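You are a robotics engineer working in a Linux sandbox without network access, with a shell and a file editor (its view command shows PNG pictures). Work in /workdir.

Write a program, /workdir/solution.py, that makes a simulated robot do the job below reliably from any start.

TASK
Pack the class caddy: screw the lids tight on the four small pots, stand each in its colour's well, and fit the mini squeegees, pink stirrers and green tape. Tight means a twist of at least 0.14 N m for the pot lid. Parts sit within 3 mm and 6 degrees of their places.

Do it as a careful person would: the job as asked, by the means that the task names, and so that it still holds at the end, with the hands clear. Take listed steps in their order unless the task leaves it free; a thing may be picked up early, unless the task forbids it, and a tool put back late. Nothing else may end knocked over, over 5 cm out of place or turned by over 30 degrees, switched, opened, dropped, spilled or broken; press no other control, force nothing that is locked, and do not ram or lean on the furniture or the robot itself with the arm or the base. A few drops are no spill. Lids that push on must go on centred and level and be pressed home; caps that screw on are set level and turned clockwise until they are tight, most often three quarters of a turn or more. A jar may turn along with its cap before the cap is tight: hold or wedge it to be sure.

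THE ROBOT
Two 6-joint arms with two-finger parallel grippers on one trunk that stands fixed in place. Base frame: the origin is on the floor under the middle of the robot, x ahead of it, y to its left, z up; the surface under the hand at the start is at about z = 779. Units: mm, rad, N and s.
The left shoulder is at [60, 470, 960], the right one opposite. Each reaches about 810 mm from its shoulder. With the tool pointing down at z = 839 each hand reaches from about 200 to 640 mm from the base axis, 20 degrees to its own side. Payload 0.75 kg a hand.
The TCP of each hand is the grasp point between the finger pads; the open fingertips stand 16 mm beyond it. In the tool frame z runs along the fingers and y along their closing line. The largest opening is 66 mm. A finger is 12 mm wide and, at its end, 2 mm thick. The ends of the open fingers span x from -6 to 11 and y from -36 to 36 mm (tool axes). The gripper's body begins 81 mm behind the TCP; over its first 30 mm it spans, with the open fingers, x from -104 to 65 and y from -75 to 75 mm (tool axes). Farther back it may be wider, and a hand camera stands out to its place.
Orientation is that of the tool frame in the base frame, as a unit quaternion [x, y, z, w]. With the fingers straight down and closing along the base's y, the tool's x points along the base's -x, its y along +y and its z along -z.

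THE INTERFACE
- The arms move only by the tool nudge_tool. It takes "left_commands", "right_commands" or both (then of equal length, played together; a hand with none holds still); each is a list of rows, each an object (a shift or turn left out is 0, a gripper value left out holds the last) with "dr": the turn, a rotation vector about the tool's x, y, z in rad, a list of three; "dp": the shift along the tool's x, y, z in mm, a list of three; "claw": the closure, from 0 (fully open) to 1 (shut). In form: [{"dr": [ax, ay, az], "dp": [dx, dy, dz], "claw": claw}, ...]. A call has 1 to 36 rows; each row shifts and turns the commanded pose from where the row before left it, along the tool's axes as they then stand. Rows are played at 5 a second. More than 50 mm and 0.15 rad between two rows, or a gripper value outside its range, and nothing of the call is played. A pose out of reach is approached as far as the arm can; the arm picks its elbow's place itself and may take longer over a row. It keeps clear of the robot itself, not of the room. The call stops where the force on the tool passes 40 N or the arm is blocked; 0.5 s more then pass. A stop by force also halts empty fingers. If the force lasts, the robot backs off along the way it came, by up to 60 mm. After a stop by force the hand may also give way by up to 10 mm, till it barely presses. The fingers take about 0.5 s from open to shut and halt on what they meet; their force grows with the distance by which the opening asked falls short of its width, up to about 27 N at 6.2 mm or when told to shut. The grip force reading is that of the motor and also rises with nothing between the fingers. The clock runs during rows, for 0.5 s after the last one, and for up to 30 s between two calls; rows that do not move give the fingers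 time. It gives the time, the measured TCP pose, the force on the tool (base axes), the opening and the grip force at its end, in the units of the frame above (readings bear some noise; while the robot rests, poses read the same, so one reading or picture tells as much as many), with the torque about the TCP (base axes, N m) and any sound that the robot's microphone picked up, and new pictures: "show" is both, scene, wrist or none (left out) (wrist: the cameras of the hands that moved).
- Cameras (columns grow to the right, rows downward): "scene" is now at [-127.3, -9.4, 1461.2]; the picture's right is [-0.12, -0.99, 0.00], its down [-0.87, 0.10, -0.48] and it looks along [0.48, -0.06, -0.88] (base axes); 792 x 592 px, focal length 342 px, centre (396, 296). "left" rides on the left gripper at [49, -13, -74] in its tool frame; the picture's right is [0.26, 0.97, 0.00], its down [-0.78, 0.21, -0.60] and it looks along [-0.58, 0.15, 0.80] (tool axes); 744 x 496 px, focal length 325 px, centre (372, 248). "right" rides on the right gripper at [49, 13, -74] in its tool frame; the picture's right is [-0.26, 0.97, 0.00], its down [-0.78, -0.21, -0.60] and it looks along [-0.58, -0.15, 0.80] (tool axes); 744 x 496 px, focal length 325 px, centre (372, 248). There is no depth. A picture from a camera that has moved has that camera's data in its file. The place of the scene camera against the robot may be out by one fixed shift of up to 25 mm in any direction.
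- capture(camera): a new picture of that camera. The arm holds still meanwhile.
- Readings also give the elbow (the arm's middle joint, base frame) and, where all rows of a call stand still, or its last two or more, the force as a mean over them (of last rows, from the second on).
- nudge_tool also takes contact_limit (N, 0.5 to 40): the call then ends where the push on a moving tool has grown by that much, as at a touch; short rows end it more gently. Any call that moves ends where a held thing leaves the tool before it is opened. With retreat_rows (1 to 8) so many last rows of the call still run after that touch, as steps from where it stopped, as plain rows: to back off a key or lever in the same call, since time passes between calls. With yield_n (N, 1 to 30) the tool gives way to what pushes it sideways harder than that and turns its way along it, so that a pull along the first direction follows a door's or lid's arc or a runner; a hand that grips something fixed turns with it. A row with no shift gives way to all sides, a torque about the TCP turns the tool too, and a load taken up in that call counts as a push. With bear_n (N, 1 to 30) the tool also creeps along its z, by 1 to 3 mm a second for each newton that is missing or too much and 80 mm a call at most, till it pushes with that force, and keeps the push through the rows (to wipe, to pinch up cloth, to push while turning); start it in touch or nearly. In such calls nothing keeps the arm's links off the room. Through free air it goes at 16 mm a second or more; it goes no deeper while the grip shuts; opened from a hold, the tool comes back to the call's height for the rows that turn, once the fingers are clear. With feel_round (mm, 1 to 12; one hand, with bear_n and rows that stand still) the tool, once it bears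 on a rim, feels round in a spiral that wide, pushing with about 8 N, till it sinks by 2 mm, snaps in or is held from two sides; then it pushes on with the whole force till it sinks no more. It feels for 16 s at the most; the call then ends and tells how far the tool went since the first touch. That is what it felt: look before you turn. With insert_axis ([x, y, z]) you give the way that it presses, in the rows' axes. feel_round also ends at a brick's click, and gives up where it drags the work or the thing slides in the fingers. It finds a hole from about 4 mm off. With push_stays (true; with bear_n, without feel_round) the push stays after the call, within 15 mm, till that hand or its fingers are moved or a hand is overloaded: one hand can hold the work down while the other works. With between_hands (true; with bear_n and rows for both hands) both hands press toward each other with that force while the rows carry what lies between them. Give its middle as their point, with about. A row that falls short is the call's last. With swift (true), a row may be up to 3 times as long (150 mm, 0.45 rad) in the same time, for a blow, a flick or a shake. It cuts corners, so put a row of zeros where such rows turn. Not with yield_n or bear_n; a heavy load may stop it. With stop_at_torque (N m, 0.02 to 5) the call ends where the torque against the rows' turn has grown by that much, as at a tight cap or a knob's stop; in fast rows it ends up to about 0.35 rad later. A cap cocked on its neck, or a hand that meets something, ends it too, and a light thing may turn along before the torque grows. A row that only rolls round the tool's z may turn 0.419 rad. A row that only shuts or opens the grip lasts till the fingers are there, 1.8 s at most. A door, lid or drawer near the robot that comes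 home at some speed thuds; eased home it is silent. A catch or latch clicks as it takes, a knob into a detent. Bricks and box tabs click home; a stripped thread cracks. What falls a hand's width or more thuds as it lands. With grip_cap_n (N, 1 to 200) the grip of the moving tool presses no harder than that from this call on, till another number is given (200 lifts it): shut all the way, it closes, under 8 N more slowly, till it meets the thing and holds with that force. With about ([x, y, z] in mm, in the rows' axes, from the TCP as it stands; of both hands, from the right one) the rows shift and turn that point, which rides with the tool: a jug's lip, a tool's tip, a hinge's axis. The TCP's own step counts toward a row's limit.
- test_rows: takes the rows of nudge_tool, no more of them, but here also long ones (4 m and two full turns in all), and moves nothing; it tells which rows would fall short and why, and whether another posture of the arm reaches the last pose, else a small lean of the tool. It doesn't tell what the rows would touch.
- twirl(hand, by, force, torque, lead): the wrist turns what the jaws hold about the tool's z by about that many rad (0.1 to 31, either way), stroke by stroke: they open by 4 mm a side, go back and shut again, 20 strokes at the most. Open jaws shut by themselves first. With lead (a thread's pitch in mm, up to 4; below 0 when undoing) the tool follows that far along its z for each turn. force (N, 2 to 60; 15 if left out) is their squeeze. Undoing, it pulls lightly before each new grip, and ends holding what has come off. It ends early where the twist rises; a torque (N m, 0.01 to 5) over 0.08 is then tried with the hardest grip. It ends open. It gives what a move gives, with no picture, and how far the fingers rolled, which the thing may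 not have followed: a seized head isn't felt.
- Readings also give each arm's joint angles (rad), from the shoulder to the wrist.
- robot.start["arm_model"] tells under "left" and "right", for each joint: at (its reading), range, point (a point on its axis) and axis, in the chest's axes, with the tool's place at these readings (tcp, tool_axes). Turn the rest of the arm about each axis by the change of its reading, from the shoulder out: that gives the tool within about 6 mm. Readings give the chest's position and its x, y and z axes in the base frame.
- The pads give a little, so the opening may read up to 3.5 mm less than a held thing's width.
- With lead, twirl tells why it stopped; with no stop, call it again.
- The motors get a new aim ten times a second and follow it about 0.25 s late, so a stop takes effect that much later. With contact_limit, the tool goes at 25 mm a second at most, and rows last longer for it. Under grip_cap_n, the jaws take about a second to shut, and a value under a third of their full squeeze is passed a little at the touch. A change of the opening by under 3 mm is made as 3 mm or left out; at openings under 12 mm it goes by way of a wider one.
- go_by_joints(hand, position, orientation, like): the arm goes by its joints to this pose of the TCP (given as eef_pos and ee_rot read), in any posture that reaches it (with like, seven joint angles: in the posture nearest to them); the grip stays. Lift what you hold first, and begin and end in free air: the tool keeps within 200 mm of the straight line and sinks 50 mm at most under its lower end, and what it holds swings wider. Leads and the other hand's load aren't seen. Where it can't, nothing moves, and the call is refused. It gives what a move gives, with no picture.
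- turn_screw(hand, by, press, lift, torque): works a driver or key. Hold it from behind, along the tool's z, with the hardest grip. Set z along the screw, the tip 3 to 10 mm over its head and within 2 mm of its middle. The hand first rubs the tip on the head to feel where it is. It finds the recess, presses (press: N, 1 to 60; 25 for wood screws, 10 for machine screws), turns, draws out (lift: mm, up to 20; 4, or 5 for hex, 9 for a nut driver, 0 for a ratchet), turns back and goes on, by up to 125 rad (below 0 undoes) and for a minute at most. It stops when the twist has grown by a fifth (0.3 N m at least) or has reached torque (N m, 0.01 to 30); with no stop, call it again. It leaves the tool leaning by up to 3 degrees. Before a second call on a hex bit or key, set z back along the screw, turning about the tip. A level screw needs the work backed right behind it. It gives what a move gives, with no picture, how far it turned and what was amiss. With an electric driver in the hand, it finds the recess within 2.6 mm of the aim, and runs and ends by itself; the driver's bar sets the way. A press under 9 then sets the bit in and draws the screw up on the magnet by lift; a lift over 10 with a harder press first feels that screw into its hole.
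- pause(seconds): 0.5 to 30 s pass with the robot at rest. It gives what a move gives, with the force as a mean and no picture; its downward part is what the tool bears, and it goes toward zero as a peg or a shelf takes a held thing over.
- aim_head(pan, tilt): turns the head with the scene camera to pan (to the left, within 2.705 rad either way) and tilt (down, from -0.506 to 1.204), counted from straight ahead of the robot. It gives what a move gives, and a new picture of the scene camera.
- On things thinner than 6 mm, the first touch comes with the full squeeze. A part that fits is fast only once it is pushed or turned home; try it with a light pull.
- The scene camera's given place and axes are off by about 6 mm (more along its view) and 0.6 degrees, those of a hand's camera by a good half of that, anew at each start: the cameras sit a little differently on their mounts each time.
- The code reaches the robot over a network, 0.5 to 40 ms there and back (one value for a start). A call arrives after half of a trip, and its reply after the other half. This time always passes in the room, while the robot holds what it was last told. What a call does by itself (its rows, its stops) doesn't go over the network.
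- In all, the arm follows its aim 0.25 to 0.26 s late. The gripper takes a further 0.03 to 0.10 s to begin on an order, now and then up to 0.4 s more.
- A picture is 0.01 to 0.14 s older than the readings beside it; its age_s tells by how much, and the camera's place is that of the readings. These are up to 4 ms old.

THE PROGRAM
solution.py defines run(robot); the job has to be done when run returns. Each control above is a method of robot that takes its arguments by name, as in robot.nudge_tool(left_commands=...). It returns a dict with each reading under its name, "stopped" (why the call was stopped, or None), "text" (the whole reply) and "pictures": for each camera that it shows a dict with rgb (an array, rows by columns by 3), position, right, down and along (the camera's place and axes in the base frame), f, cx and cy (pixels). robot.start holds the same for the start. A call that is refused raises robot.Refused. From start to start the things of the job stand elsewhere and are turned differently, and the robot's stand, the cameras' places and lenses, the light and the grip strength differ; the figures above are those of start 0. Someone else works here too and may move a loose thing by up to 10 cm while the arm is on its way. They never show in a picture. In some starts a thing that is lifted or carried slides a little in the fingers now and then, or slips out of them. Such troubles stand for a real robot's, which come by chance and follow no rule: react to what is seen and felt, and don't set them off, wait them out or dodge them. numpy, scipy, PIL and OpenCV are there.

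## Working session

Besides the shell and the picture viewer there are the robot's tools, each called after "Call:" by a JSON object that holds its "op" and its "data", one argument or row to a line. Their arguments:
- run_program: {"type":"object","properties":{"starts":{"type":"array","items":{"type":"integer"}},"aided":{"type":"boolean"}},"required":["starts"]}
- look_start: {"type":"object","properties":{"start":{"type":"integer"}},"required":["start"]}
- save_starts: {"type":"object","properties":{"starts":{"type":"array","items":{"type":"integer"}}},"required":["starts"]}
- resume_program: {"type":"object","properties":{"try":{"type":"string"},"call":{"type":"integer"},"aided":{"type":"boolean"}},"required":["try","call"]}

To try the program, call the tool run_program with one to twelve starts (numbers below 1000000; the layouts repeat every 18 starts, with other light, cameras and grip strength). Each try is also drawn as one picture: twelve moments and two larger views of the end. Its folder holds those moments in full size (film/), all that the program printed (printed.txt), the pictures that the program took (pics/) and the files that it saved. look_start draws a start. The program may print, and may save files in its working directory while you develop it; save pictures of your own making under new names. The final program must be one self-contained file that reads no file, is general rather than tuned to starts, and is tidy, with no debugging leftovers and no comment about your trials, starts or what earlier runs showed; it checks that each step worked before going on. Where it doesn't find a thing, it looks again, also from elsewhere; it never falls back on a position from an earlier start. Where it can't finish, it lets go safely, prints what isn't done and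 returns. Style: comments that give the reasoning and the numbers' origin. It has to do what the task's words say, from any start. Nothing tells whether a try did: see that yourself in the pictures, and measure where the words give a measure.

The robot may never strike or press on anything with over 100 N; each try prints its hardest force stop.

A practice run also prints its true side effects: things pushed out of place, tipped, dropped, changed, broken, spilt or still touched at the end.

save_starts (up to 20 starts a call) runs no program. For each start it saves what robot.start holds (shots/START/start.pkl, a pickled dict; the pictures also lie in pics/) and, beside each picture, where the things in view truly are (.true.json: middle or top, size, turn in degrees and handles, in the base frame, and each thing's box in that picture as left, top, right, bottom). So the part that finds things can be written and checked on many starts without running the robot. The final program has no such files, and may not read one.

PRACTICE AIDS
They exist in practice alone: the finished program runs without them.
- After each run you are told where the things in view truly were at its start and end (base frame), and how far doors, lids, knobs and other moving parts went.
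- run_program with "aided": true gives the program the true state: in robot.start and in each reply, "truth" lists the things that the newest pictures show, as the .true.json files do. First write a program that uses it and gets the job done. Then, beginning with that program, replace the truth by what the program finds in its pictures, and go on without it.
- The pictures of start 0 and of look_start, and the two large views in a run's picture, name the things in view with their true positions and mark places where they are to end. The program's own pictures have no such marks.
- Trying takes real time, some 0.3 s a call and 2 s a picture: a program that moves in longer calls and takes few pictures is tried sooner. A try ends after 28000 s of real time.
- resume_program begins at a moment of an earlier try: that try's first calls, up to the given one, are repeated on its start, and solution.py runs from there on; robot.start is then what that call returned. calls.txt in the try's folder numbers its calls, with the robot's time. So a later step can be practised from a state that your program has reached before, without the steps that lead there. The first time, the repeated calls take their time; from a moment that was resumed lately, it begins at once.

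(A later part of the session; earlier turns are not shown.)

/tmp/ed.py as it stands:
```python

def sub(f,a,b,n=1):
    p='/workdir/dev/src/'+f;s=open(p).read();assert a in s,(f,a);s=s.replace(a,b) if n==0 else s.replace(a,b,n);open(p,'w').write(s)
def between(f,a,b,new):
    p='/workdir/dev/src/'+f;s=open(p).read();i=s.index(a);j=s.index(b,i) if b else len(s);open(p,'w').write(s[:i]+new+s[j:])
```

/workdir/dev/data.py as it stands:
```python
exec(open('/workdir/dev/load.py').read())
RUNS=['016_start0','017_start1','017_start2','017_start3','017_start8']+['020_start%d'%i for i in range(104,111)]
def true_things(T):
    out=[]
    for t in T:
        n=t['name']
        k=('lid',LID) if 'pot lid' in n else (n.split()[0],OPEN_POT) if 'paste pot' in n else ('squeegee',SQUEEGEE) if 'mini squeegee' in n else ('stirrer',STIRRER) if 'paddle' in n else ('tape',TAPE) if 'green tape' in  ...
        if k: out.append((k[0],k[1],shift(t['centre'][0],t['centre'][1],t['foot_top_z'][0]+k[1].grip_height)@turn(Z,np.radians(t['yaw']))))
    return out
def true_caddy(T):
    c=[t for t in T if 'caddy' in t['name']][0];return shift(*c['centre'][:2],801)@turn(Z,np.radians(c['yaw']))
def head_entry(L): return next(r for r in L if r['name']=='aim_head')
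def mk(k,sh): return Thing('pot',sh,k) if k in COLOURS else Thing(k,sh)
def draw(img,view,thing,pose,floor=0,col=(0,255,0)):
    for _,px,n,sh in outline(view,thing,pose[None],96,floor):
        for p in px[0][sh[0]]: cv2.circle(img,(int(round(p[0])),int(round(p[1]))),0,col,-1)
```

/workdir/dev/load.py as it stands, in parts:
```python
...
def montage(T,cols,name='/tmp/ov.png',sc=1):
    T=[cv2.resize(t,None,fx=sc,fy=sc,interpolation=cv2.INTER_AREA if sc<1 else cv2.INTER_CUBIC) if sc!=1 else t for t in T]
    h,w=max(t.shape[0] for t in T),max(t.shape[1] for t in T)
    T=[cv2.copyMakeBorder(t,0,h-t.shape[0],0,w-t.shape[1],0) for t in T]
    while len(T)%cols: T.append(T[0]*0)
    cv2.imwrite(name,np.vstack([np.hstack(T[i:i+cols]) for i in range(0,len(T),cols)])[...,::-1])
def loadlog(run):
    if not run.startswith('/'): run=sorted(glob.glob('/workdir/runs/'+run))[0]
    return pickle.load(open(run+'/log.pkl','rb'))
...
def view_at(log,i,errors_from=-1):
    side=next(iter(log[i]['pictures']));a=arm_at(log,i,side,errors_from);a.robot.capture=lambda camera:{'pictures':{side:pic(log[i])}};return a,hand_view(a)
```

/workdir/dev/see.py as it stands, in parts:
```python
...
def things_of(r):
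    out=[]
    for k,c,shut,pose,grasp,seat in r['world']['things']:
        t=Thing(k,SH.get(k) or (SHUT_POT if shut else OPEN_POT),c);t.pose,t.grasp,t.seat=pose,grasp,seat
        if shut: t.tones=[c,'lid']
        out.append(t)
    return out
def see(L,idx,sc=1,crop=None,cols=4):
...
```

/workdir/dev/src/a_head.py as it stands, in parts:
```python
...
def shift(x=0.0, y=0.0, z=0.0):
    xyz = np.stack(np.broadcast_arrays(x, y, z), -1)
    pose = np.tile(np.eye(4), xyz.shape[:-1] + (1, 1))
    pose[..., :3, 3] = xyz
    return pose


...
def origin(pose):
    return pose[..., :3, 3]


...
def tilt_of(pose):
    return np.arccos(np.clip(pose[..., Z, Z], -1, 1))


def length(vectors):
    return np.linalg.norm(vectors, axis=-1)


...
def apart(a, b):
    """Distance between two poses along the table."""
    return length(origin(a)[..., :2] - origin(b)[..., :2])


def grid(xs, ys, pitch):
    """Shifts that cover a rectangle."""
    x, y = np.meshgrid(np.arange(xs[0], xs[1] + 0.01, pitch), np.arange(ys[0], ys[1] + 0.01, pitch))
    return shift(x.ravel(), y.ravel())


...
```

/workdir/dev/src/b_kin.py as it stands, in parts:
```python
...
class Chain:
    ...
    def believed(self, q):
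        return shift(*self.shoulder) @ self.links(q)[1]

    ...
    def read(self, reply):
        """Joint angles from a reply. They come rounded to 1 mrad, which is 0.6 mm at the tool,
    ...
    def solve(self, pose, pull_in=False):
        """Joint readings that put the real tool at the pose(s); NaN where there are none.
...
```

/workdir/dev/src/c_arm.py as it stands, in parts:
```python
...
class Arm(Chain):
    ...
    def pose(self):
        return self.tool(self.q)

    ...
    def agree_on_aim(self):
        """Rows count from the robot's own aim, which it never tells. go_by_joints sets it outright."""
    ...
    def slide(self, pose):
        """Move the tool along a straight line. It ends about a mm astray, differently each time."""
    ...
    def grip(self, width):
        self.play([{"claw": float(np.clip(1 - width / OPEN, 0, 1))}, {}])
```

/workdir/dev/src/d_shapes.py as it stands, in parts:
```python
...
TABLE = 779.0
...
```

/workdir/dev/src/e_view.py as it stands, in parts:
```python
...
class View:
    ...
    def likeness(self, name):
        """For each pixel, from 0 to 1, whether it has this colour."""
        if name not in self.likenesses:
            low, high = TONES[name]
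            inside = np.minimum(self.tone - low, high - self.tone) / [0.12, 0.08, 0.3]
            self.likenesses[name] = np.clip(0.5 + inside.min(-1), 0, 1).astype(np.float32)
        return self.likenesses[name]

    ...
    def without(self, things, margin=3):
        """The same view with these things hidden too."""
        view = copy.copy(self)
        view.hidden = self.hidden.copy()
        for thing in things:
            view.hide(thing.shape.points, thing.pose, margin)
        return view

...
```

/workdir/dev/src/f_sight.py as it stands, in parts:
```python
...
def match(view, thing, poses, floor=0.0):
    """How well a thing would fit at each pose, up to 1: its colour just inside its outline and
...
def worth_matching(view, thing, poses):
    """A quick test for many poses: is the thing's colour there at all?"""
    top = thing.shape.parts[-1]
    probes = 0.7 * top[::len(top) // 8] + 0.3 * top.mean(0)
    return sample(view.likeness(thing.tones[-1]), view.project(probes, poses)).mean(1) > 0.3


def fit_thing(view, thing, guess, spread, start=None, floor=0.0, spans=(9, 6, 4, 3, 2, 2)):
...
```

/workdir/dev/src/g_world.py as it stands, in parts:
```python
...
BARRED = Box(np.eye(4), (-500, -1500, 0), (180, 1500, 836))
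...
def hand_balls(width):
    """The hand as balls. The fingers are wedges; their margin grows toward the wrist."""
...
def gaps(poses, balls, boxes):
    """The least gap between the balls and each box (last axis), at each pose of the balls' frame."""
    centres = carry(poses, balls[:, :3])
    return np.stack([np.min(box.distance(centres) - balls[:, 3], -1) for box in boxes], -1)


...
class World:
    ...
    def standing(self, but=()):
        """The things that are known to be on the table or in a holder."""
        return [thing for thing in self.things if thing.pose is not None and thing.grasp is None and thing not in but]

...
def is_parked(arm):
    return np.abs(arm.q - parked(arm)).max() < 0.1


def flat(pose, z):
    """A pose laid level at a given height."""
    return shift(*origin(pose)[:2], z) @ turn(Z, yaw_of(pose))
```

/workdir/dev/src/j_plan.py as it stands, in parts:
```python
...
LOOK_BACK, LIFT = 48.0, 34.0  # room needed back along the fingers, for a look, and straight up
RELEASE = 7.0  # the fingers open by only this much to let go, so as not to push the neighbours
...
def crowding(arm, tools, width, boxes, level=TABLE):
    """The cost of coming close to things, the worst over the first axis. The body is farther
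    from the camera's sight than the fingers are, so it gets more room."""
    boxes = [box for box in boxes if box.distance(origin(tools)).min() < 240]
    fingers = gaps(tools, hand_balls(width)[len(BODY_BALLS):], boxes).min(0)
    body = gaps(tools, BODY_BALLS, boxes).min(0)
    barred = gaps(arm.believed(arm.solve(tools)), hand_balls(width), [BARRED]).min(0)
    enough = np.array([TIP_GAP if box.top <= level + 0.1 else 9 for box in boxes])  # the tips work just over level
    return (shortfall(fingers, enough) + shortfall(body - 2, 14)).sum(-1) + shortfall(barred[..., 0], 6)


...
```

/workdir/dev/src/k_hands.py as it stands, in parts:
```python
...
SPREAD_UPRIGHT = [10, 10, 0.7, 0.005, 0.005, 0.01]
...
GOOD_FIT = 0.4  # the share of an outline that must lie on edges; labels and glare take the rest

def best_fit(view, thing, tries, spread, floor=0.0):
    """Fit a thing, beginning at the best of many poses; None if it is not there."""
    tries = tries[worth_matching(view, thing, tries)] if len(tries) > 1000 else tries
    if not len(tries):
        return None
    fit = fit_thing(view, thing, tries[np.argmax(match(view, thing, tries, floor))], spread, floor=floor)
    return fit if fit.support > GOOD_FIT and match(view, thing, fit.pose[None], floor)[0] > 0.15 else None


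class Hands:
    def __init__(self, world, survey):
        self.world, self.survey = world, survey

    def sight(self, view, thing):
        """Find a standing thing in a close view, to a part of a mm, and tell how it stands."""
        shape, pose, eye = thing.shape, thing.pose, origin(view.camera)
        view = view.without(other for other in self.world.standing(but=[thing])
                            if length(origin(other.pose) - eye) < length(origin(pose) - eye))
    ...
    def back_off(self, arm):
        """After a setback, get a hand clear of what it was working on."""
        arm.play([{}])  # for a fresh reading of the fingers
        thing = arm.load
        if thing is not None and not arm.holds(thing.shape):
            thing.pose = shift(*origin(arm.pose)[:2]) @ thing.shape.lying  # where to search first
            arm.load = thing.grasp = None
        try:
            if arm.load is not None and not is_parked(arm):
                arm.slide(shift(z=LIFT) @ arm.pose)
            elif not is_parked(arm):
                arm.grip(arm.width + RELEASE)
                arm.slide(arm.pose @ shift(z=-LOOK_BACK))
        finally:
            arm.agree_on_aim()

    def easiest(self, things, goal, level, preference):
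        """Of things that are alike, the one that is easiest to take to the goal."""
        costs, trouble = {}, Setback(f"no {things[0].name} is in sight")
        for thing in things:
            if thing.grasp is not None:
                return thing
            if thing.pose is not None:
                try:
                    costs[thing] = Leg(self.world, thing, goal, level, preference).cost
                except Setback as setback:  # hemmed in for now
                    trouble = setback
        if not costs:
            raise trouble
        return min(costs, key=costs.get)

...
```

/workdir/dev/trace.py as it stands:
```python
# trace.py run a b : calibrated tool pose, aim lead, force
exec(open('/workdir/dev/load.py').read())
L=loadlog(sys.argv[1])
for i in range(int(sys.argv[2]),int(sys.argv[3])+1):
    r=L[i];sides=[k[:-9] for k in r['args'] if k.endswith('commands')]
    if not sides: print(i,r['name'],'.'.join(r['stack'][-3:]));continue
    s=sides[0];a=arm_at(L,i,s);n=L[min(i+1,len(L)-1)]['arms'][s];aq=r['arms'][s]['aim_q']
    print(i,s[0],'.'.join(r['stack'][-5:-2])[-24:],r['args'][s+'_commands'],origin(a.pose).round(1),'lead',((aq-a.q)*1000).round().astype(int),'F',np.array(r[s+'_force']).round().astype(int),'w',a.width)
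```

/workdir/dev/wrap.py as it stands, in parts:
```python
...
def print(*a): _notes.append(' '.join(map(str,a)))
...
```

```bash
cd /workdir; cat dev/see.py dev/load.py; cat > /tmp/w.py <<'E'
exec(open('/workdir/dev/load.py').read())
L=loadlog(sys.argv[1])
for i in map(int,sys.argv[2:]):
    r=L[i];print(i,[(k,c,None if p is None else origin(p).round().astype(int).tolist(),None if p is None else round(float(tilt_of(p)),1)) for k,c,s,p,g,seat in r['world']['things'] if k in('pot','lid','tape')])
    print('  truth',[(t['name'][:12],np.round(t['centre']).astype(int).tolist(),t.get('tilt')) for t in r.get('truth',[]) if 'pot' in t['name'] or 'tape' in t['name']])
E
python3 /tmp/w.py 033_start22 273 279 323; python3 /tmp/w.py 033_start18 117 123 128 144; python3 dev/see.py 033_start18 123,128,144,160 0.6
```

```text
# usage: see.py run idx,idx|a-b [scale] [crop]
exec(open('/workdir/dev/data.py').read())
SH={'lid':LID,'tape':TAPE,'squeegee':SQUEEGEE,'stirrer':STIRRER}
def things_of(r):
    out=[]
    for k,c,shut,pose,grasp,seat in r['world']['things']:
        t=Thing(k,SH.get(k) or (SHUT_POT if shut else OPEN_POT),c);t.pose,t.grasp,t.seat=pose,grasp,seat
        if shut: t.tones=[c,'lid']
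        out.append(t)
    return out
def see(L,idx,sc=1,crop=None,cols=4):
    T=[]
    for i in idx:
        r=L[i];nxt=next((x for x in L[i+1:] if 'world' in x),r)
        if 'scene' in r['pictures']:
            img=pic(r,'scene')['rgb'][150:400,200:600];img=cv2.resize(img,(744,465),interpolation=cv2.INTER_CUBIC)
        else:
            a,v=view_at(L,i);img=v.rgb.copy()
            for t in things_of(nxt):
                if t.grasp is not None:
                    if abs(a.width-t.shape.width)<5: draw(img,v,t,a.pose@t.grasp)
                elif t.pose is not None and carry(inverse(v.camera)@t.pose,np.zeros((1,3)))[0,2]>40: draw(img,v,t,t.pose,t.floor(),(0,255,255))
            if nxt['world']['caddy'] is not None:
                px=v.project(MARKS,nxt['world']['caddy'])
                for p in px[v.shows(px)]: cv2.circle(img,(int(round(p[0])),int(round(p[1]))),0,(255,0,255),-1)
            if crop: img=img[crop[1]:crop[3],crop[0]:crop[2]].copy()
        cv2.putText(img,'%d %s'%(i,'.'.join(r['stack'][-3:-1])),(3,14),0,0.5,(255,255,255));T.append(img)
    montage(T,cols,sc=sc)
if __name__=='__main__':
    L=loadlog(sys.argv[1]);idx=[]
    for s in sys.argv[2].split(','):
        a,b=(s.split('-')*2)[:2];idx+=[i for i in range(int(a),min(int(b)+1,len(L))) if L[i]['pictures']]
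    sc=float(sys.argv[3]) if len(sys.argv)>3 else 0.6
    crop=eval(sys.argv[4]) if len(sys.argv)>4 else None
    w=(crop[2]-crop[0] if crop else 744)*sc
    see(L,idx,sc,crop,max(1,min(len(idx),int(1850//w))))
import glob,pickle,sys,time,json,os
for _f in sorted(glob.glob('/workdir/dev/src/*.py')): exec(compile(open(_f).read(),_f,'exec'))
np.set_printoptions(precision=2,suppress=True,linewidth=200)
def montage(T,cols,name='/tmp/ov.png',sc=1):
    T=[cv2.resize(t,None,fx=sc,fy=sc,interpolation=cv2.INTER_AREA if sc<1 else cv2.INTER_CUBIC) if sc!=1 else t for t in T]
    h,w=max(t.shape[0] for t in T),max(t.shape[1] for t in T)
    T=[cv2.copyMakeBorder(t,0,h-t.shape[0],0,w-t.shape[1],0) for t in T]
    while len(T)%cols: T.append(T[0]*0)
    cv2.imwrite(name,np.vstack([np.hstack(T[i:i+cols]) for i in range(0,len(T),cols)])[...,::-1])
def loadlog(run):
    if not run.startswith('/'): run=sorted(glob.glob('/workdir/runs/'+run))[0]
    return pickle.load(open(run+'/log.pkl','rb'))
def pic(r,c=None):
    p=dict(r['pictures'][c or next(iter(r['pictures']))]);p['rgb']=cv2.imdecode(p['jpg'],1);return p
class FakeRobot:
    def __init__(s,start): s.start=start
def arm_at(log,i,side,errors_from=-1):
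    a=Arm(FakeRobot(log[0]),side);j=i
    while 'left_eef_pos' not in log[j]: j-=1
    a.take_in(log[j]);a.set_errors(log[errors_from]['arms'][side]['errors']);return a

def view_at(log,i,errors_from=-1):
    side=next(iter(log[i]['pictures']));a=arm_at(log,i,side,errors_from);a.robot.capture=lambda camera:{'pictures':{side:pic(log[i])}};return a,hand_view(a)
273 [('pot', 'red', [405, -374, 796], 0.0), ('pot', 'yellow', [564, 144, 796], 0.0), ('pot', 'white', [400, 192, 796], 0.0), ('pot', 'blue', [392, 108, 796], 0.0), ('lid', None, [340, -108, 785], 0.0), ('lid', None, [392, 12, 785], 0.0), ('lid', None, [404, -436, 785], 0.0), ('lid', None, [408, -104, 785], 0.0), ('tape', None, [420, -300, 786], 0.0)]
  truth [('red paste po', [403, -377, 797], 0), ('yellow paste', [564, 140, 797], 0), ('white paste ', [394, 189, 797], 0), ('blue paste p', [388, 106, 797], 0), ('green tape r', [416, -302, 786], 0), ('pot lid', [392, 11, 785], 0), ('pot lid', [337, -108, 785], 0), ('pot lid', [406, -105, 785], 0), ('pot lid', [402, -439, 785], 0)]
279 [('pot', 'red', None, None), ('pot', 'yellow', [564, 144, 796], 0.0), ('pot', 'white', [400, 192, 796], 0.0), ('pot', 'blue', [392, 108, 796], 0.0), ('lid', None, [340, -108, 785], 0.0), ('lid', None, [392, 12, 785], 0.0), ('lid', None, [404, -436, 785], 0.0), ('lid', None, [408, -104, 785], 0.0), ('tape', None, [420, -300, 786], 0.0)]
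  truth [('red paste po', [403, -377, 797], 0), ('yellow paste', [564, 140, 797], 0), ('white paste ', [394, 189, 797], 0), ('blue paste p', [388, 106, 797], 0), ('green tape r', [416, -302, 786], 0), ('pot lid', [392, 11, 785], 0), ('pot lid', [337, -108, 785], 0), ('pot lid', [406, -105, 785], 0), ('pot lid', [402, -439, 785], 0)]
323 [('pot', 'red', None, None), ('pot', 'yellow', [379, -50, 796], 0.0), ('pot', 'white', [400, 192, 796], 0.0), ('pot', 'blue', [392, 108, 796], 0.0), ('lid', None, [340, -108, 785], 0.0), ('lid', None, [392, 12, 785], 0.0), ('lid', None, [404, -436, 785], 0.0), ('lid', None, [408, -104, 785], 0.0), ('tape', None, [420, -300, 786], 0.0)]
  truth [('red paste po', [403, -377, 797], 0), ('yellow paste', [410, -375, 833], 0), ('white paste ', [394, 189, 797], 0), ('blue paste p', [388, 106, 797], 0), ('green tape r', [416, -302, 786], 0), ('pot lid', [392, 11, 785], 0), ('pot lid', [337, -108, 785], 0), ('pot lid', [406, -105, 785], 0), ('pot lid', [402, -439, 785], 0)]
117 [('pot', 'red', [330, -225, 796], 0.0), ('pot', 'yellow', [420, 284, 796], 0.0), ('pot', 'white', [316, 288, 796], 0.0), ('pot', 'blue', [496, 256, 796], 0.0), ('lid', None, [280, -96, 785], 0.0), ('lid', None, [280, 88, 785], 0.0), ('lid', None, [240, 232, 785], 0.0), ('lid', None, [220, -4, 785], 0.0), ('tape', None, [268, -228, 786], 0.0)]
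  truth [('red paste po', [326, -223, 797], 0), ('yellow paste', [415, 285, 797], 0), ('white paste ', [312, 288, 797], 0), ('blue paste p', [489, 253, 797], 0), ('green tape r', [266, -225, 786], 0), ('pot lid', [281, 90, 785], 0), ('pot lid', [219, -5, 785], 0), ('pot lid', [235, 234, 785], 0), ('pot lid', [279, -95, 785], 0)]
123 [('pot', 'red', [330, -225, 796], 0.0), ('pot', 'yellow', [420, 284, 796], 0.0), ('pot', 'white', [316, 288, 796], 0.0), ('pot', 'blue', [496, 256, 796], 0.0), ('lid', None, [280, -96, 785], 0.0), ('lid', None, [280, 88, 785], 0.0), ('lid', None, [240, 232, 785], 0.0), ('lid', None, [220, -4, 785], 0.0), ('tape', None, [268, -228, 786], 0.0)]
  truth [('red paste po', [326, -223, 797], 0), ('yellow paste', [415, 285, 797], 0), ('white paste ', [312, 288, 797], 0), ('blue paste p', [489, 253, 797], 0), ('green tape r', [266, -225, 786], 0), ('pot lid', [281, 90, 785], 0), ('pot lid', [219, -5, 785], 0), ('pot lid', [235, 234, 785], 0), ('pot lid', [279, -95, 785], 0)]
128 [('pot', 'red', [330, -225, 796], 0.0), ('pot', 'yellow', [420, 284, 796], 0.0), ('pot', 'white', [316, 288, 796], 0.0), ('pot', 'blue', [496, 256, 796], 0.0), ('lid', None, [280, -96, 785], 0.0), ('lid', None, [280, 88, 785], 0.0), ('lid', None, [240, 232, 785], 0.0), ('lid', None, [220, -4, 785], 0.0), ('tape', None, [268, -228, 786], 0.0)]
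  truth [('red paste po', [326, -223, 797], 0), ('yellow paste', [415, 285, 797], 0), ('white paste ', [312, 288, 797], 0), ('blue paste p', [489, 253, 797], 0), ('green tape r', [266, -225, 786], 0), ('pot lid', [281, 90, 785], 0), ('pot lid', [219, -5, 785], 0), ('pot lid', [235, 234, 785], 0), ('pot lid', [279, -95, 785], 0)]
144 [('pot', 'red', [340, -156, 796], 0.0), ('pot', 'yellow', [420, 284, 796], 0.0), ('pot', 'white', [316, 288, 796], 0.0), ('pot', 'blue', [496, 256, 796], 0.0), ('lid', None, [280, -96, 785], 0.0), ('lid', None, [280, 88, 785], 0.0), ('lid', None, [240, 232, 785], 0.0), ('lid', None, [220, -4, 785], 0.0), ('tape', None, [268, -228, 786], 0.0)]
  truth [('red paste po', [326, -223, 797], 0), ('yellow paste', [415, 285, 797], 0), ('white paste ', [312, 288, 797], 0), ('blue paste p', [489, 253, 797], 0), ('green tape r', [266, -225, 786], 0), ('pot lid', [281, 90, 785], 0), ('pot lid', [219, -5, 785], 0), ('pot lid', [235, 234, 785], 0), ('pot lid', [279, -95, 785], 0)]
```

View /tmp/ov.png

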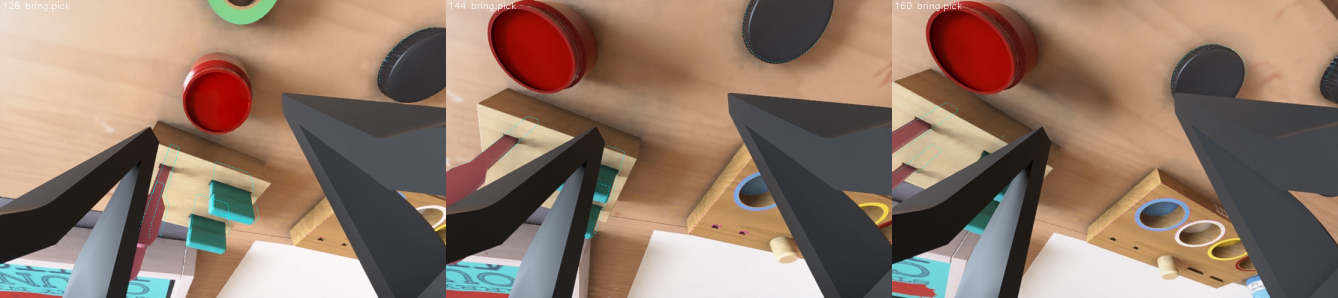

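```bash
cd /workdir; cat dev/data.py | head -40; cat > /tmp/s.py <<'E'
__name__='x'
exec(open('/workdir/dev/see.py').read())
T=[]
for run,i,col in [('033_start18',128,'red'),('033_start22',273,'red')]:
    L=loadlog(run);a,v=view_at(L,i);ts=things_of(L[i]);t=next(x for x in ts if x.colour==col)
    w=World([a,a]);w.pots=ts[:4];w.lids=[x for x in ts if x.kind=='lid'];w.squeegees=[x for x in ts if x.kind=='squeegee'];w.stirrers=[x for x in ts if x.kind=='stirrer'];w.tape=ts[-1]
    eye=origin(v.camera);v2=v.without(o for o in w.standing(but=[t]) if length(origin(o.pose)-eye)<length(origin(t.pose)-eye))
    tries=grid((-24,24),(-24,24),3)@t.pose
    m=match(v2,t,tries);f=fit_thing(v2,t,tries[np.argmax(m)],SPREAD_UPRIGHT)
    print(m.max(),origin(tries[np.argmax(m)]),f.support,f.count,origin(f.pose),match(v2,t,f.pose[None]))
    img=v.rgb.copy();draw(img,v2,t,f.pose);lk=(np.dstack([v.likeness(col)]*3)*255).astype(np.uint8);lk[v2.hidden>0]//=2
    T+=[img[0:300,220:520],lk[0:300,220:520]]
montage(T,4,sc=1.5)
E
python3 /tmp/s.py
```

```text
exec(open('/workdir/dev/load.py').read())
RUNS=['016_start0','017_start1','017_start2','017_start3','017_start8']+['020_start%d'%i for i in range(104,111)]
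def true_things(T):
    out=[]
    for t in T:
        n=t['name']
        k=('lid',LID) if 'pot lid' in n else (n.split()[0],OPEN_POT) if 'paste pot' in n else ('squeegee',SQUEEGEE) if 'mini squeegee' in n else ('stirrer',STIRRER) if 'paddle' in n else ('tape',TAPE) if 'green tape' in n else None
        if k: out.append((k[0],k[1],shift(t['centre'][0],t['centre'][1],t['foot_top_z'][0]+k[1].grip_height)@turn(Z,np.radians(t['yaw']))))
    return out
def true_caddy(T):
    c=[t for t in T if 'caddy' in t['name']][0];return shift(*c['centre'][:2],801)@turn(Z,np.radians(c['yaw']))
def head_entry(L): return next(r for r in L if r['name']=='aim_head')
def mk(k,sh): return Thing('pot',sh,k) if k in COLOURS else Thing(k,sh)
def draw(img,view,thing,pose,floor=0,col=(0,255,0)):
    for _,px,n,sh in outline(view,thing,pose[None],96,floor):
        for p in px[0][sh[0]]: cv2.circle(img,(int(round(p[0])),int(round(p[1]))),0,col,-1)
0.5068362492447073 [ 332.66 -221.97  796.  ] 0.32038834951456313 33 [ 333.3  -223.24  795.95] [0.52]
0.40714851882108405 [ 411.16 -371.21  796.  ] 0.2571428571428571 27 [ 409.91 -371.55  795.9 ] [0.41]
```

View /tmp/ov.png

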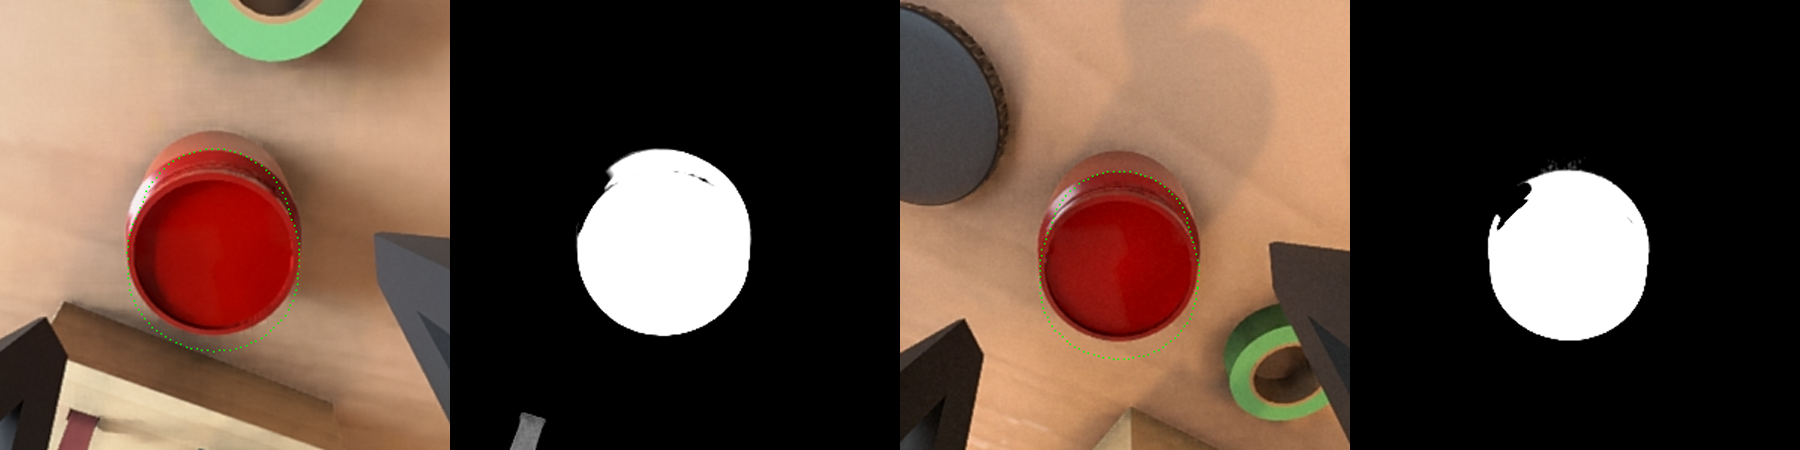

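```bash
cd /workdir; grep -n -B3 -A6 'not in the right hand' runs/033_start19/notes.txt | cut -c1-200; grep -n -B3 -A6 'call 732 st' runs/033_start22/notes.txt | cut -c1-200; python3 dev/trace.py 033_start22 722 735; python3 /tmp/w.py 033_start22 745 | tail -1
```

```text
146-[1413 1492]   seat stirrer [ 0.75 -0.31  0.02  0.    0.01 -0.03] True
147-[1413 1492]   seat tape [-0.05  0.62  0.11  0.05  0.01 -0.14] True
148-[1413 1492] tighten a lid on the red pot
149:tighten a lid on the red pot: the red pot is not in the right hand
150-[1444 1525] SETBACK ['prepare', 'put_down', 'sight_load', 'check_hold']
151-[1450 1530] tighten a lid on the red pot
152-tighten a lid on the red pot: there is no room to turn a lid on the red pot
153-[1502 1590] SETBACK ['prepare']
154-[1508 1596] tighten a lid on the red pot
155-tighten a lid on the red pot: there is no room to turn a lid on the red pot
48-tighten a lid on the white pot: there is no room to turn a lid on the white pot
49-[713 894] SETBACK ['prepare']
50-[719 900] tighten a lid on the blue pot
51:   !! call 732 stopped in row 5 (right hand): the held thing left the tool; the commanded pose is now the measured one
52-   !! call 732 heard: thud
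53-tighten a lid on the blue pot: stopped in row 5 (right hand): the held thing left the tool; the commanded pose is now the measured one
54-[732 917] SETBACK ['prepare', 'put_down', 'travel', 'follow', 'send', 'play']
55-[738 923] tighten a lid on the blue pot
56-tighten a lid on the blue pot: there is no room to turn a lid on the blue pot
57-[784 983] SETBACK ['prepare']
722 r prepare.bring.pick 2 [ 366.3 -408.4 1071.2] lead [  0 -19  -2   2   2   1] F [7 2 2] w 64.4
723 r pick.travel.follow 16 [378.3  91.4 850. ] lead [ -3 -11  -5   4 -16  -3] F [ -8 -15   1] w 64.4
724 capture bring.pick.hand_view
725 r pick.slide.follow 2 [384.6  99.3 821.7] lead [  5  -7 -16  -5  -3   1] F [ -7 -15   2] w 64.4
726 r settle.slide.follow 2 [387.6 105.  805. ] lead [  5  -7 -18  -4   5   1] F [-10 -17   1] w 64.4
727 r settle.slide.follow 1 [387.6 105.1 805. ] lead [  5  -9 -14  -4   1   8] F [ -9 -18   2] w 64.4
728 r settle.slide.follow 1 [387.1 104.2 801.8] lead [  4 -14   3   0  -8   4] F [-2 -4  3] w 64.4
729 r settle.slide.follow 1 [386.  105.3 803.1] lead [  3 -47  -1  -2  -3   3] F [10 18 -5] w 64.4
730 r prepare.bring.pick 2 [386.4 105.  804.1] lead [  3 -45  -1   1  -5   3] F [12 20  1] w 42.6
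731 r pick.slide.follow 1 [386.4 105.2 820.1] lead [  3 -45 -15   1   3   1] F [ 3  4 -7] w 42.6
732 r put_down.travel.follow 7 [376.8  87.9 970.3] lead [  2 -80 -59   5  89  -2] F [ 7 14  4] w 0.0
733 l run.work.attempt 1 [ 360.5  411.9 1075.4] lead [  0 -10  -8   0   0   0] F [-1  0  1] w 50.5
734 go_by_joints attempt.back_off.agree_on_aim
735 r run.work.attempt 1 [376.7  87.7 970. ] lead [ 0  1 -2  0  0  0] F [ 7 11  3] w 0.0
  truth [('red paste po', [425, -376, 797], 0), ('yellow paste', [358, -231, 797], 0), ('white paste ', [428, -253, 797], 0), ('blue paste p', [374, 106, 797], 0), ('green tape r', [416, -302, 786], 0), ('pot lid', [392, 11, 785], 0), ('pot lid', [337, -108, 785], 0), ('pot lid', [406, -105, 785], 0), ('pot lid', [402, -439, 785], 0)]
```

```bash
cd /workdir; python3 dev/trace.py 033_start19 1434 1446; python3 /tmp/w.py 033_start19 1437 1444 1450 | cut -c1-600; grep -n "white pot" runs/033_start19/notes.txt | cut -c1-160 | head -40; cat > /tmp/z.py <<'E'
exec(open('/workdir/dev/load.py').read())
L=loadlog(sys.argv[1]);last=None
for i,r in enumerate(L):
    for t in r.get('truth',[]):
        if sys.argv[2] in t['name']:
            c=(np.round(t['centre']).astype(int).tolist(),t.get('tilt'))
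            if c!=last and int(sys.argv[3])<=i<=int(sys.argv[4]): print(i,r['stack'][-4:-1],c)
            last=c
E
python3 /tmp/z.py 033_start19 'white paste' 0 3000 | tail -12
```

```text
1434 r pick.travel.follow 1 [ 481.4 -350.1  853.5] lead [ 2 -3  0 -9  1  5] F [2 0 4] w 64.6
1435 capture bring.pick.hand_view
1436 r pick.slide.follow 2 [ 483.  -352.4  823.1] lead [-1 -6  5 -1 -3  2] F [2 1 4] w 64.6
1437 r settle.slide.follow 2 [ 482.5 -349.7  805.4] lead [  0  -8  10   0 -11   4] F [2 0 4] w 64.6
1438 r settle.slide.follow 1 [ 483.1 -351.5  805.6] lead [ -1 -36   8  -7  -7   2] F [ 7  2 -6] w 64.6
1439 r settle.slide.follow 1 [ 483.2 -351.2  806. ] lead [  3 -35   8  -5  -7   2] F [12  3 -6] w 64.6
1440 r settle.slide.follow 1 [ 483.2 -351.2  806.6] lead [  3 -32   5  -5  -4  -1] F [13  4 -4] w 64.6
1441 r prepare.bring.pick 2 [ 482.  -351.4  806.6] lead [  2 -30   1  -3  -4   4] F [ 8  2 -1] w 42.5
1442 r pick.slide.follow 1 [ 484.9 -350.8  823.4] lead [  2 -38  -2  -1  -5   3] F [ 1  0 -7] w 43.5
1443 r put_down.travel.follow 1 [ 481.5 -349.1  827.9] lead [  2 -35   6   6   4   1] F [12  3 -6] w 38.4
1444 capture prepare.put_down.hand_view
1445 l run.work.attempt 1 [ 362.9  398.2 1080.4] lead [ 12 -11   3   0 -10  17] F [ 2 -1  0] w 51.3
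1446 go_by_joints attempt.back_off.agree_on_aim
1437 [('pot', 'red', [481, -352, 795], 0.0), ('pot', 'yellow', [506, -274, 796], 0.0), ('pot', 'white', [331, -250, 796], 0.0), ('pot', 'blue', [531, -226, 796], 0.0), ('lid', None, [320, 4, 785], 0.0), ('lid', None, [312, -304, 785], 0.0), ('lid', None, [336, -164, 785], 0.0), ('lid', None, [456, -400, 785], 0.0), ('tape', None, [508, -82, 809], 0.0)]
  truth [('red paste po', [477, -350, 797], 0), ('yellow paste', [501, -272, 797], 0), ('white paste ', [326, -248, 797], 0), ('blue paste p', [527, -224, 797], 0), ('green tape r', [503, -81, 808], 0), ('pot lid', [315, 6, 785], 0), ('pot lid', [331, -161, 785], 0), ('pot lid', [305, -301, 785], 0), ('pot lid', [449, -395, 785], 0)]
1444 [('pot', 'red', [481, -352, 795], 0.0), ('pot', 'yellow', [506, -274, 796], 0.0), ('pot', 'white', [331, -250, 796], 0.0), ('pot', 'blue', [531, -226, 796], 0.0), ('lid', None, [320, 4, 785], 0.0), ('lid', None, [312, -304, 785], 0.0), ('lid', None, [336, -164, 785], 0.0), ('lid', None, [456, -400, 785], 0.0), ('tape', None, [508, -82, 809], 0.0)]
  truth [('red paste po', [477, -348, 802], 1), ('yellow paste', [501, -272, 797], 0), ('white paste ', [326, -248, 797], 0), ('blue paste p', [527, -224, 797], 0), ('green tape r', [503, -81, 808], 0), ('pot lid', [315, 6, 785], 0), ('pot lid', [331, -161, 785], 0), ('pot lid', [305, -301, 785], 0), ('pot lid', [449, -395, 785], 0)]
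1450 [('pot', 'red', [481, -349, 801], 1.6), ('pot', 'yellow', [506, -274, 796], 0.0), ('pot', 'white', [331, -250, 796], 0.0), ('pot', 'blue', [531, -226, 796], 0.0), ('lid', None, [320, 4, 785], 0.0), ('lid', None, [312, -304, 785], 0.0), ('lid', None, [336, -164, 785], 0.0), ('lid', None, [456, -400, 785], 0.0), ('tape', None, [508, -82, 809], 0.0)]
  truth [('red paste po', [477, -348, 797], 0), ('yellow paste', [501, -272, 797], 0), ('white paste ', [326, -248, 797], 0), ('blue paste p', [527, -224, 797], 0), ('green tape r', [503, -81, 808], 0), ('pot lid', [315, 6, 785], 0), ('pot lid', [331, -161, 785], 0), ('pot lid', [305, -301, 785], 0), ('pot lid', [449, -395, 785], 0)]
31:[610 678] tighten a lid on the white pot
32:tighten a lid on the white pot: there is no room to turn a lid on the white pot
34:[684 760] tighten a lid on the white pot
35:tighten a lid on the white pot: there is no room to turn a lid on the white pot
37:[737 812] tighten a lid on the white pot
38:tighten a lid on the white pot: there is no room to turn a lid on the white pot
40:[794 866] tighten a lid on the white pot
41:tighten a lid on the white pot: there is no room to turn a lid on the white pot
43:[845 916] tighten a lid on the white pot
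44:tighten a lid on the white pot: there is no room to turn a lid on the white pot
91:[1234 1297] fit a white pot at +30 mm
92:fit a white pot at +30 mm: its lid is not tight
94:[1239 1302] fit a white pot at +30 mm
95:fit a white pot at +30 mm: its lid is not tight
97:[1244 1306] fit a white pot at +30 mm
98:fit a white pot at +30 mm: its lid is not tight
100:[1249 1310] fit a white pot at +30 mm
101:fit a white pot at +30 mm: its lid is not tight
103:[1254 1314] fit a white pot at +30 mm
104:fit a white pot at +30 mm: its lid is not tight
178:[1937 2013] tighten a lid on the white pot
180:tighten a lid on the white pot: stopped in row 9 (right hand): the held thing left the tool; the commanded pose is now the measured one
182:[1955 2034] tighten a lid on the white pot
183:tighten a lid on the white pot: no grip takes the white pot to its place
185:[1961 2041] tighten a lid on the white pot
186:tighten a lid on the white pot: no grip takes the white pot to its place
188:[1966 2046] tighten a lid on the white pot
189:tighten a lid on the white pot: no grip takes the white pot to its place
191:[1971 2050] tighten a lid on the white pot
192:tighten a lid on the white pot: no grip takes the white pot to its place
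239:[2294 2356] fit a white pot at +30 mm
240:fit a white pot at +30 mm: its lid is not tight
242:[2299 2360] fit a white pot at +30 mm
243:fit a white pot at +30 mm: its lid is not tight
245:[2304 2364] fit a white pot at +30 mm
246:fit a white pot at +30 mm: its lid is not tight
248:[2309 2368] fit a white pot at +30 mm
249:fit a white pot at +30 mm: its lid is not tight
251:[2314 2372] fit a white pot at +30 mm
252:fit a white pot at +30 mm: its lid is not tight
872 ['slide', 'follow', 'send'] ([326, -247, 811], 0)
873 ['travel', 'follow', 'send'] ([328, -249, 816], 0)
875 ['slide', 'follow', 'send'] ([326, -248, 802], 1)
876 ['slide', 'follow', 'send'] ([326, -248, 797], 0)
885 ['bring', 'pick', 'grip'] ([326, -246, 797], 0)
886 ['slide', 'follow', 'send'] ([328, -245, 813], 0)
887 ['travel', 'follow', 'send'] ([327, -247, 819], 0)
889 ['slide', 'follow', 'send'] ([326, -249, 803], 0)
890 ['slide', 'follow', 'send'] ([326, -248, 797], 0)
1947 ['slide', 'follow', 'send'] ([327, -247, 813], 0)
1948 ['travel', 'follow', 'send'] ([329, -245, 847], 0)
1949 ['travel', 'follow', 'send'] ([428, -249, 826], 0)
```

```bash
cd /workdir; cat > /tmp/e1.py <<'E'
exec(open('/tmp/ed.py').read())
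sub('j_plan.py','''    barred = gaps(arm.believed(arm.solve(tools)), hand_balls(width), [BARRED]).min(0)''',
'''    barred = np.fmin.reduce(gaps(arm.believed(arm.solve(tools)), hand_balls(width), [BARRED]))''')
between('k_hands.py','def best_fit(','class Hands','''def best_fit(view, thing, tries, spread, floor=0.0):
    """Fit a thing, beginning at the best of many poses; None if it is not there. Seen at a grazing
    angle a glossy side mirrors the table and the best pose is some mm out, hence several starts."""
    tries = tries[worth_matching(view, thing, tries)] if len(tries) > 1000 else tries
    if not len(tries):
        return None
    guess = tries[np.argmax(match(view, thing, tries, floor))]
    starts = shift([0, -4, 4, 0, 0], [0, 0, 0, -4, 4]) @ guess
    fit = max((fit_thing(view, thing, guess, spread, start, floor) for start in starts), key=lambda each: each.count)
    return fit if fit.support > GOOD_FIT and match(view, thing, fit.pose[None], floor)[0] > 0.1 else None


''')
between('k_hands.py','''        try:
            if arm.load is not None and not is_parked''','    def easiest','''        if not is_parked(arm):
            with suppress(Setback):  # a hand that is far out in free air has no room to, and no need
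                if arm.load is None:
                    arm.grip(arm.width + RELEASE)
                    arm.slide(arm.pose @ shift(z=-LOOK_BACK))
                else:
                    arm.slide(shift(z=LIFT) @ arm.pose)
        arm.agree_on_aim()

''')
E
python3 /tmp/e1.py; cat >> /tmp/s.py <<'E'
    # new
E
sed -i 's/^    img=v.rgb.copy();draw/    t0=time.time();f=best_fit(v2,t,tries,SPREAD_UPRIGHT);print("new",f.support,origin(f.pose),match(v2,t,f.pose[None]),time.time()-t0)\n    img=v.rgb.copy();draw/' /tmp/s.py; python3 /tmp/s.py; (python3 dev/plan_dry.py 0 0 1 2 3 4 5 6 7 8 > /tmp/pa.txt & python3 dev/plan_dry.py 0 9 10 11 12 13 14 15 16 17 > /tmp/pb.txt; wait); cat /tmp/pa.txt /tmp/pb.txt
```

```text
0.5068362492447073 [ 332.66 -221.97  796.  ] 0.32038834951456313 33 [ 333.3  -223.24  795.95] [0.52]
new 0.5686274509803921 [ 329.05 -224.28  794.97] [0.43] 0.09009385108947754
0.40714851882108405 [ 411.16 -371.21  796.  ] 0.2571428571428571 27 [ 409.91 -371.55  795.9 ] [0.41]
0 [438.  44.]  |sq R+0.79> L+0.79 c2 |sq R-0.52> L+0.79 c3 |st R+0.26 c0 |st R-0.13 c1 |ta R-0.39 c2
1 [465. -65.]  |sq R+0.79 c4 |sq R+0.52 c4 |st R-0.00 c0 |st R-0.13 c1 |ta R-0.13 c0
2 [540.  20.]  |sq R-0.92> L+0.79 c1 |sq R-0.52> L+0.79 c3 |st R+0.65 c9 |st R+0.52 c2 |ta R-0.00> L-0.65 c5
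3 [ 516. -109.]  |sq R+0.92 c4 |sq R-0.52 c19 |st R-0.13 c0 |st R-0.13 c1 |ta R-0.26 c0
4 [533. -71.]  |sq R+0.79> L+0.79 c2 |sq R-0.52> R+0.92 c8 |st R+0.26 c0 |st R-0.13 c1 |ta R-0.39 c2
5 [426.  33.]  |sq R+0.79> L+0.79 c2 |sq R-0.52> L+0.92 c5 |st R+0.26 c0 |st R-0.13 c1 |ta R-0.39 c2
6 [543.  43.]  |sq R-0.92> L+0.79 c1 |sq R-0.52> L+0.79 c3 |st R+0.92 c10 |st R+0.52 c8 |ta L-0.65 c3
7 [546. -30.]  |sq R-0.92> L+0.79 c1 |sq R-0.52> L+0.92 c8 |st R+0.52 c0 |st R+0.39 c2 |ta R-0.79 c4
8 [588. -19.]  |sq R-1.05> L+0.79 c2 |sq FAIL |st R+0.65 c11 |st R+0.52 c5 |ta FAIL
9 [548.  31.]  |sq R+0.79> L+0.79 c1 |sq R-0.52> L+0.79 c3 |st R+0.79 c10 |st R+0.52 c3 |ta R-0.00> L-0.79 c9
10 [530.  41.]  |sq R+0.79> L+0.79 c1 |sq R-0.52> L+0.79 c3 |st R+0.79 c10 |st R+0.52 c2 |ta L-0.65 c3
11 [508. -56.]  |sq R-0.92> L+0.79 c1 |sq R-0.52> R+0.79 c3 |st R+0.26 c0 |st R-0.13 c1 |ta R-0.26 c2
12 [ 489. -127.]  |sq R+0.39 c1 |sq R+0.26 c3 |st R-0.00 c0 |st R-0.00 c1 |ta R-0.13 c0
13 [483. -39.]  |sq R-0.92> L+0.79 c1 |sq R-0.52> L+0.79 c3 |st R+0.13 c0 |st R-0.13 c1 |ta R-0.26 c1
14 [470. -17.]  |sq R-0.92> L+0.79 c1 |sq R-0.52> L+0.79 c3 |st R+0.13 c0 |st R-0.13 c1 |ta R-0.26 c1
15 [526. -11.]  |sq R+0.79> L+0.79 c1 |sq R-0.52> L+0.79 c3 |st R+0.52 c1 |st R+0.39 c2 |ta R-0.79 c5
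16 [476.  79.]  |sq R+0.79> L+0.79 c2 |sq R-0.52> L+0.79 c3 |st R+0.65 c10 |st R+0.52 c2 |ta R-0.00> L+0.26 c0
17 [520.  21.]  |sq R+0.79> L+0.79 c1 |sq R-0.52> L+0.79 c3 |st R+0.52 c1 |st R+0.39 c2 |ta R+0.65 c10Traceback (most recent call last):
  File "/tmp/s.py", line 11, in <module>
    t0=time.time();f=best_fit(v2,t,tries,SPREAD_UPRIGHT);print("new",f.support,origin(f.pose),match(v2,t,f.pose[None]),time.time()-t0)
                                                                     ^^^^^^^^^
AttributeError: 'NoneType' object has no attribute 'support'
```

```bash
cd /workdir; cat > /tmp/s2.py <<'E'
__name__='x'
exec(open('/workdir/dev/see.py').read())
for run in sys.argv[1:]:
    L=loadlog(run);R={}
    for i,r in enumerate(L):
        if r['name']!='capture' or r['stack'][-2]!='pick': continue
        a,v=view_at(L,i);ts=things_of(r);tr=true_things(r['truth'])
        tip=origin(a.pose@shift(z=57));t=min((x for x in ts if x.pose is not None),key=lambda x:length(origin(x.pose)-tip))
        if t.kind!='pot' or tilt_of(t.pose)>.3: continue
        T=[p for k,_,p in tr if k==t.colour]
        if not T or apart(T[0],t.pose)>15 or abs(T[0][2,3]-796)>1: continue
        eye=origin(v.camera);v2=v.without(o for o in ts if o is not t and o.pose is not None and length(origin(o.pose)-eye)<length(origin(t.pose)-eye))
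        tries=grid((-24,24),(-24,24),3)@flat(t.pose,796)
        for fl in(0,TABLE+5):
            g=tries[np.argmax(match(v2,t,tries,fl))];f=fit_thing(v2,t,g,SPREAD_UPRIGHT,floor=fl)
            R.setdefault((t.colour,fl),[]).append([f.support,match(v2,t,f.pose[None],fl)[0],*(origin(f.pose)-origin(T[0]))[:2]])
    for k,x in sorted(R.items()):
        x=np.array(x);print(run,k,len(x),'support min/med',x[:,0].min().round(2),np.median(x[:,0]).round(2),'match min',x[:,1].min().round(2),'off',np.median(x[:,2:],0),'sd',x[:,2:].std(0),'max',np.abs(x[:,2:]-np.median(x[:,2:],0)).max().round(1))
E
(python3 /tmp/s2.py 033_start18 033_start19 > /tmp/pa.txt &  python3 /tmp/s2.py 033_start22 033_start23 >/tmp/pb.txt; wait); cat /tmp/pa.txt /tmp/pb.txt
```

```text
033_start18 ('blue', 0) 3 support min/med 0.32 0.75 match min 0.41 off [ 1.79 -1.64] sd [0.25 3.6 ] max 6.6
033_start18 ('blue', 784.0) 3 support min/med 0.86 0.93 match min 0.53 off [ 1.77 -1.56] sd [0.37 0.77] max 1.6
033_start18 ('red', 0) 10 support min/med 0.32 0.6 match min 0.42 off [ 2.84 -1.54] sd [1.92 0.68] max 4.5
033_start18 ('red', 784.0) 10 support min/med 0.82 0.84 match min 0.52 off [ 2.82 -1.54] sd [0.74 0.52] max 2.3
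033_start18 ('white', 0) 1 support min/med 0.98 0.98 match min 0.71 off [ 1.34 -0.39] sd [0. 0.] max 0.0
033_start18 ('white', 784.0) 1 support min/med 0.97 0.97 match min 0.69 off [ 1.37 -0.68] sd [0. 0.] max 0.0
033_start18 ('yellow', 0) 13 support min/med 0.39 0.91 match min 0.49 off [ 2.51 -1.6 ] sd [0.6  1.19] max 3.9
033_start18 ('yellow', 784.0) 13 support min/med 0.89 0.92 match min 0.53 off [ 2.33 -1.6 ] sd [0.56 0.47] max 1.3
033_start19 ('blue', 0) 32 support min/med 0.77 0.86 match min 0.53 off [ 4.47 -1.73] sd [0.31 0.46] max 1.0
033_start19 ('blue', 784.0) 32 support min/med 0.94 0.99 match min 0.59 off [ 4.4  -1.75] sd [0.31 0.46] max 1.0
033_start19 ('red', 0) 29 support min/med 0.41 0.58 match min 0.53 off [ 4.48 -1.57] sd [0.34 0.41] max 0.9
033_start19 ('red', 784.0) 29 support min/med 0.52 0.63 match min 0.56 off [ 4.55 -2.62] sd [0.33 0.47] max 1.4
033_start19 ('white', 0) 17 support min/med 0.87 0.93 match min 0.43 off [ 4.26 -1.43] sd [0.34 0.29] max 0.7
033_start19 ('white', 784.0) 17 support min/med 0.56 0.99 match min 0.46 off [ 4.09 -1.45] sd [0.32 0.77] max 3.0
033_start19 ('yellow', 0) 31 support min/med 0.77 0.85 match min 0.54 off [ 4.55 -1.82] sd [0.42 0.31] max 1.0
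033_start19 ('yellow', 784.0) 31 support min/med 0.72 0.93 match min 0.58 off [ 4.5  -1.84] sd [0.41 0.37] max 1.4
033_start22 ('blue', 0) 8 support min/med 0.28 0.66 match min 0.42 off [1.17 2.59] sd [0.95 1.25] max 3.7
033_start22 ('blue', 784.0) 8 support min/med 0.77 0.91 match min 0.59 off [1.29 2.78] sd [0.84 0.58] max 2.1
033_start22 ('red', 0) 28 support min/med 0.26 0.64 match min 0.41 off [1.95 2.21] sd [1.02 0.66] max 5.0
033_start22 ('red', 784.0) 28 support min/med 0.8 0.93 match min 0.51 off [1.92 2.2 ] sd [0.4  0.29] max 1.2
033_start22 ('white', 0) 31 support min/med 0.62 0.89 match min 0.2 off [1.26 2.07] sd [0.48 0.26] max 0.8
033_start22 ('white', 784.0) 31 support min/med 0.48 0.99 match min 0.29 off [1.07 2.06] sd [0.59 0.58] max 2.9
033_start22 ('yellow', 0) 19 support min/med 0.81 0.99 match min 0.61 off [1.52 2.3 ] sd [0.55 0.37] max 1.5
033_start22 ('yellow', 784.0) 19 support min/med 0.88 0.99 match min 0.61 off [1.37 2.16] sd [0.57 0.41] max 1.5
033_start23 ('blue', 0) 30 support min/med 0.27 0.76 match min 0.48 off [-0.34 -0.87] sd [0.72 0.68] max 3.4
033_start23 ('blue', 784.0) 30 support min/med 0.53 0.96 match min 0.56 off [-0.56 -0.64] sd [0.52 0.3 ] max 2.1
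033_start23 ('red', 0) 11 support min/med 0.3 0.63 match min 0.47 off [-0.31 -0.72] sd [1.59 0.94] max 4.1
033_start23 ('red', 784.0) 11 support min/med 0.86 0.92 match min 0.57 off [-0.36 -0.59] sd [0.62 0.41] max 1.5
033_start23 ('white', 0) 30 support min/med 0.77 0.85 match min 0.43 off [-0.95 -0.69] sd [0.54 0.33] max 2.5
033_start23 ('white', 784.0) 30 support min/med 0.71 0.99 match min 0.56 off [-1.01 -0.69] sd [0.31 0.41] max 1.5
033_start23 ('yellow', 0) 31 support min/med 0.83 0.87 match min 0.53 off [-1.11 -0.64] sd [0.52 0.34] max 1.8
033_start23 ('yellow', 784.0) 31 support min/med 0.94 0.97 match min 0.61 off [-1.2  -0.63] sd [0.52 0.35] max 1.9
```

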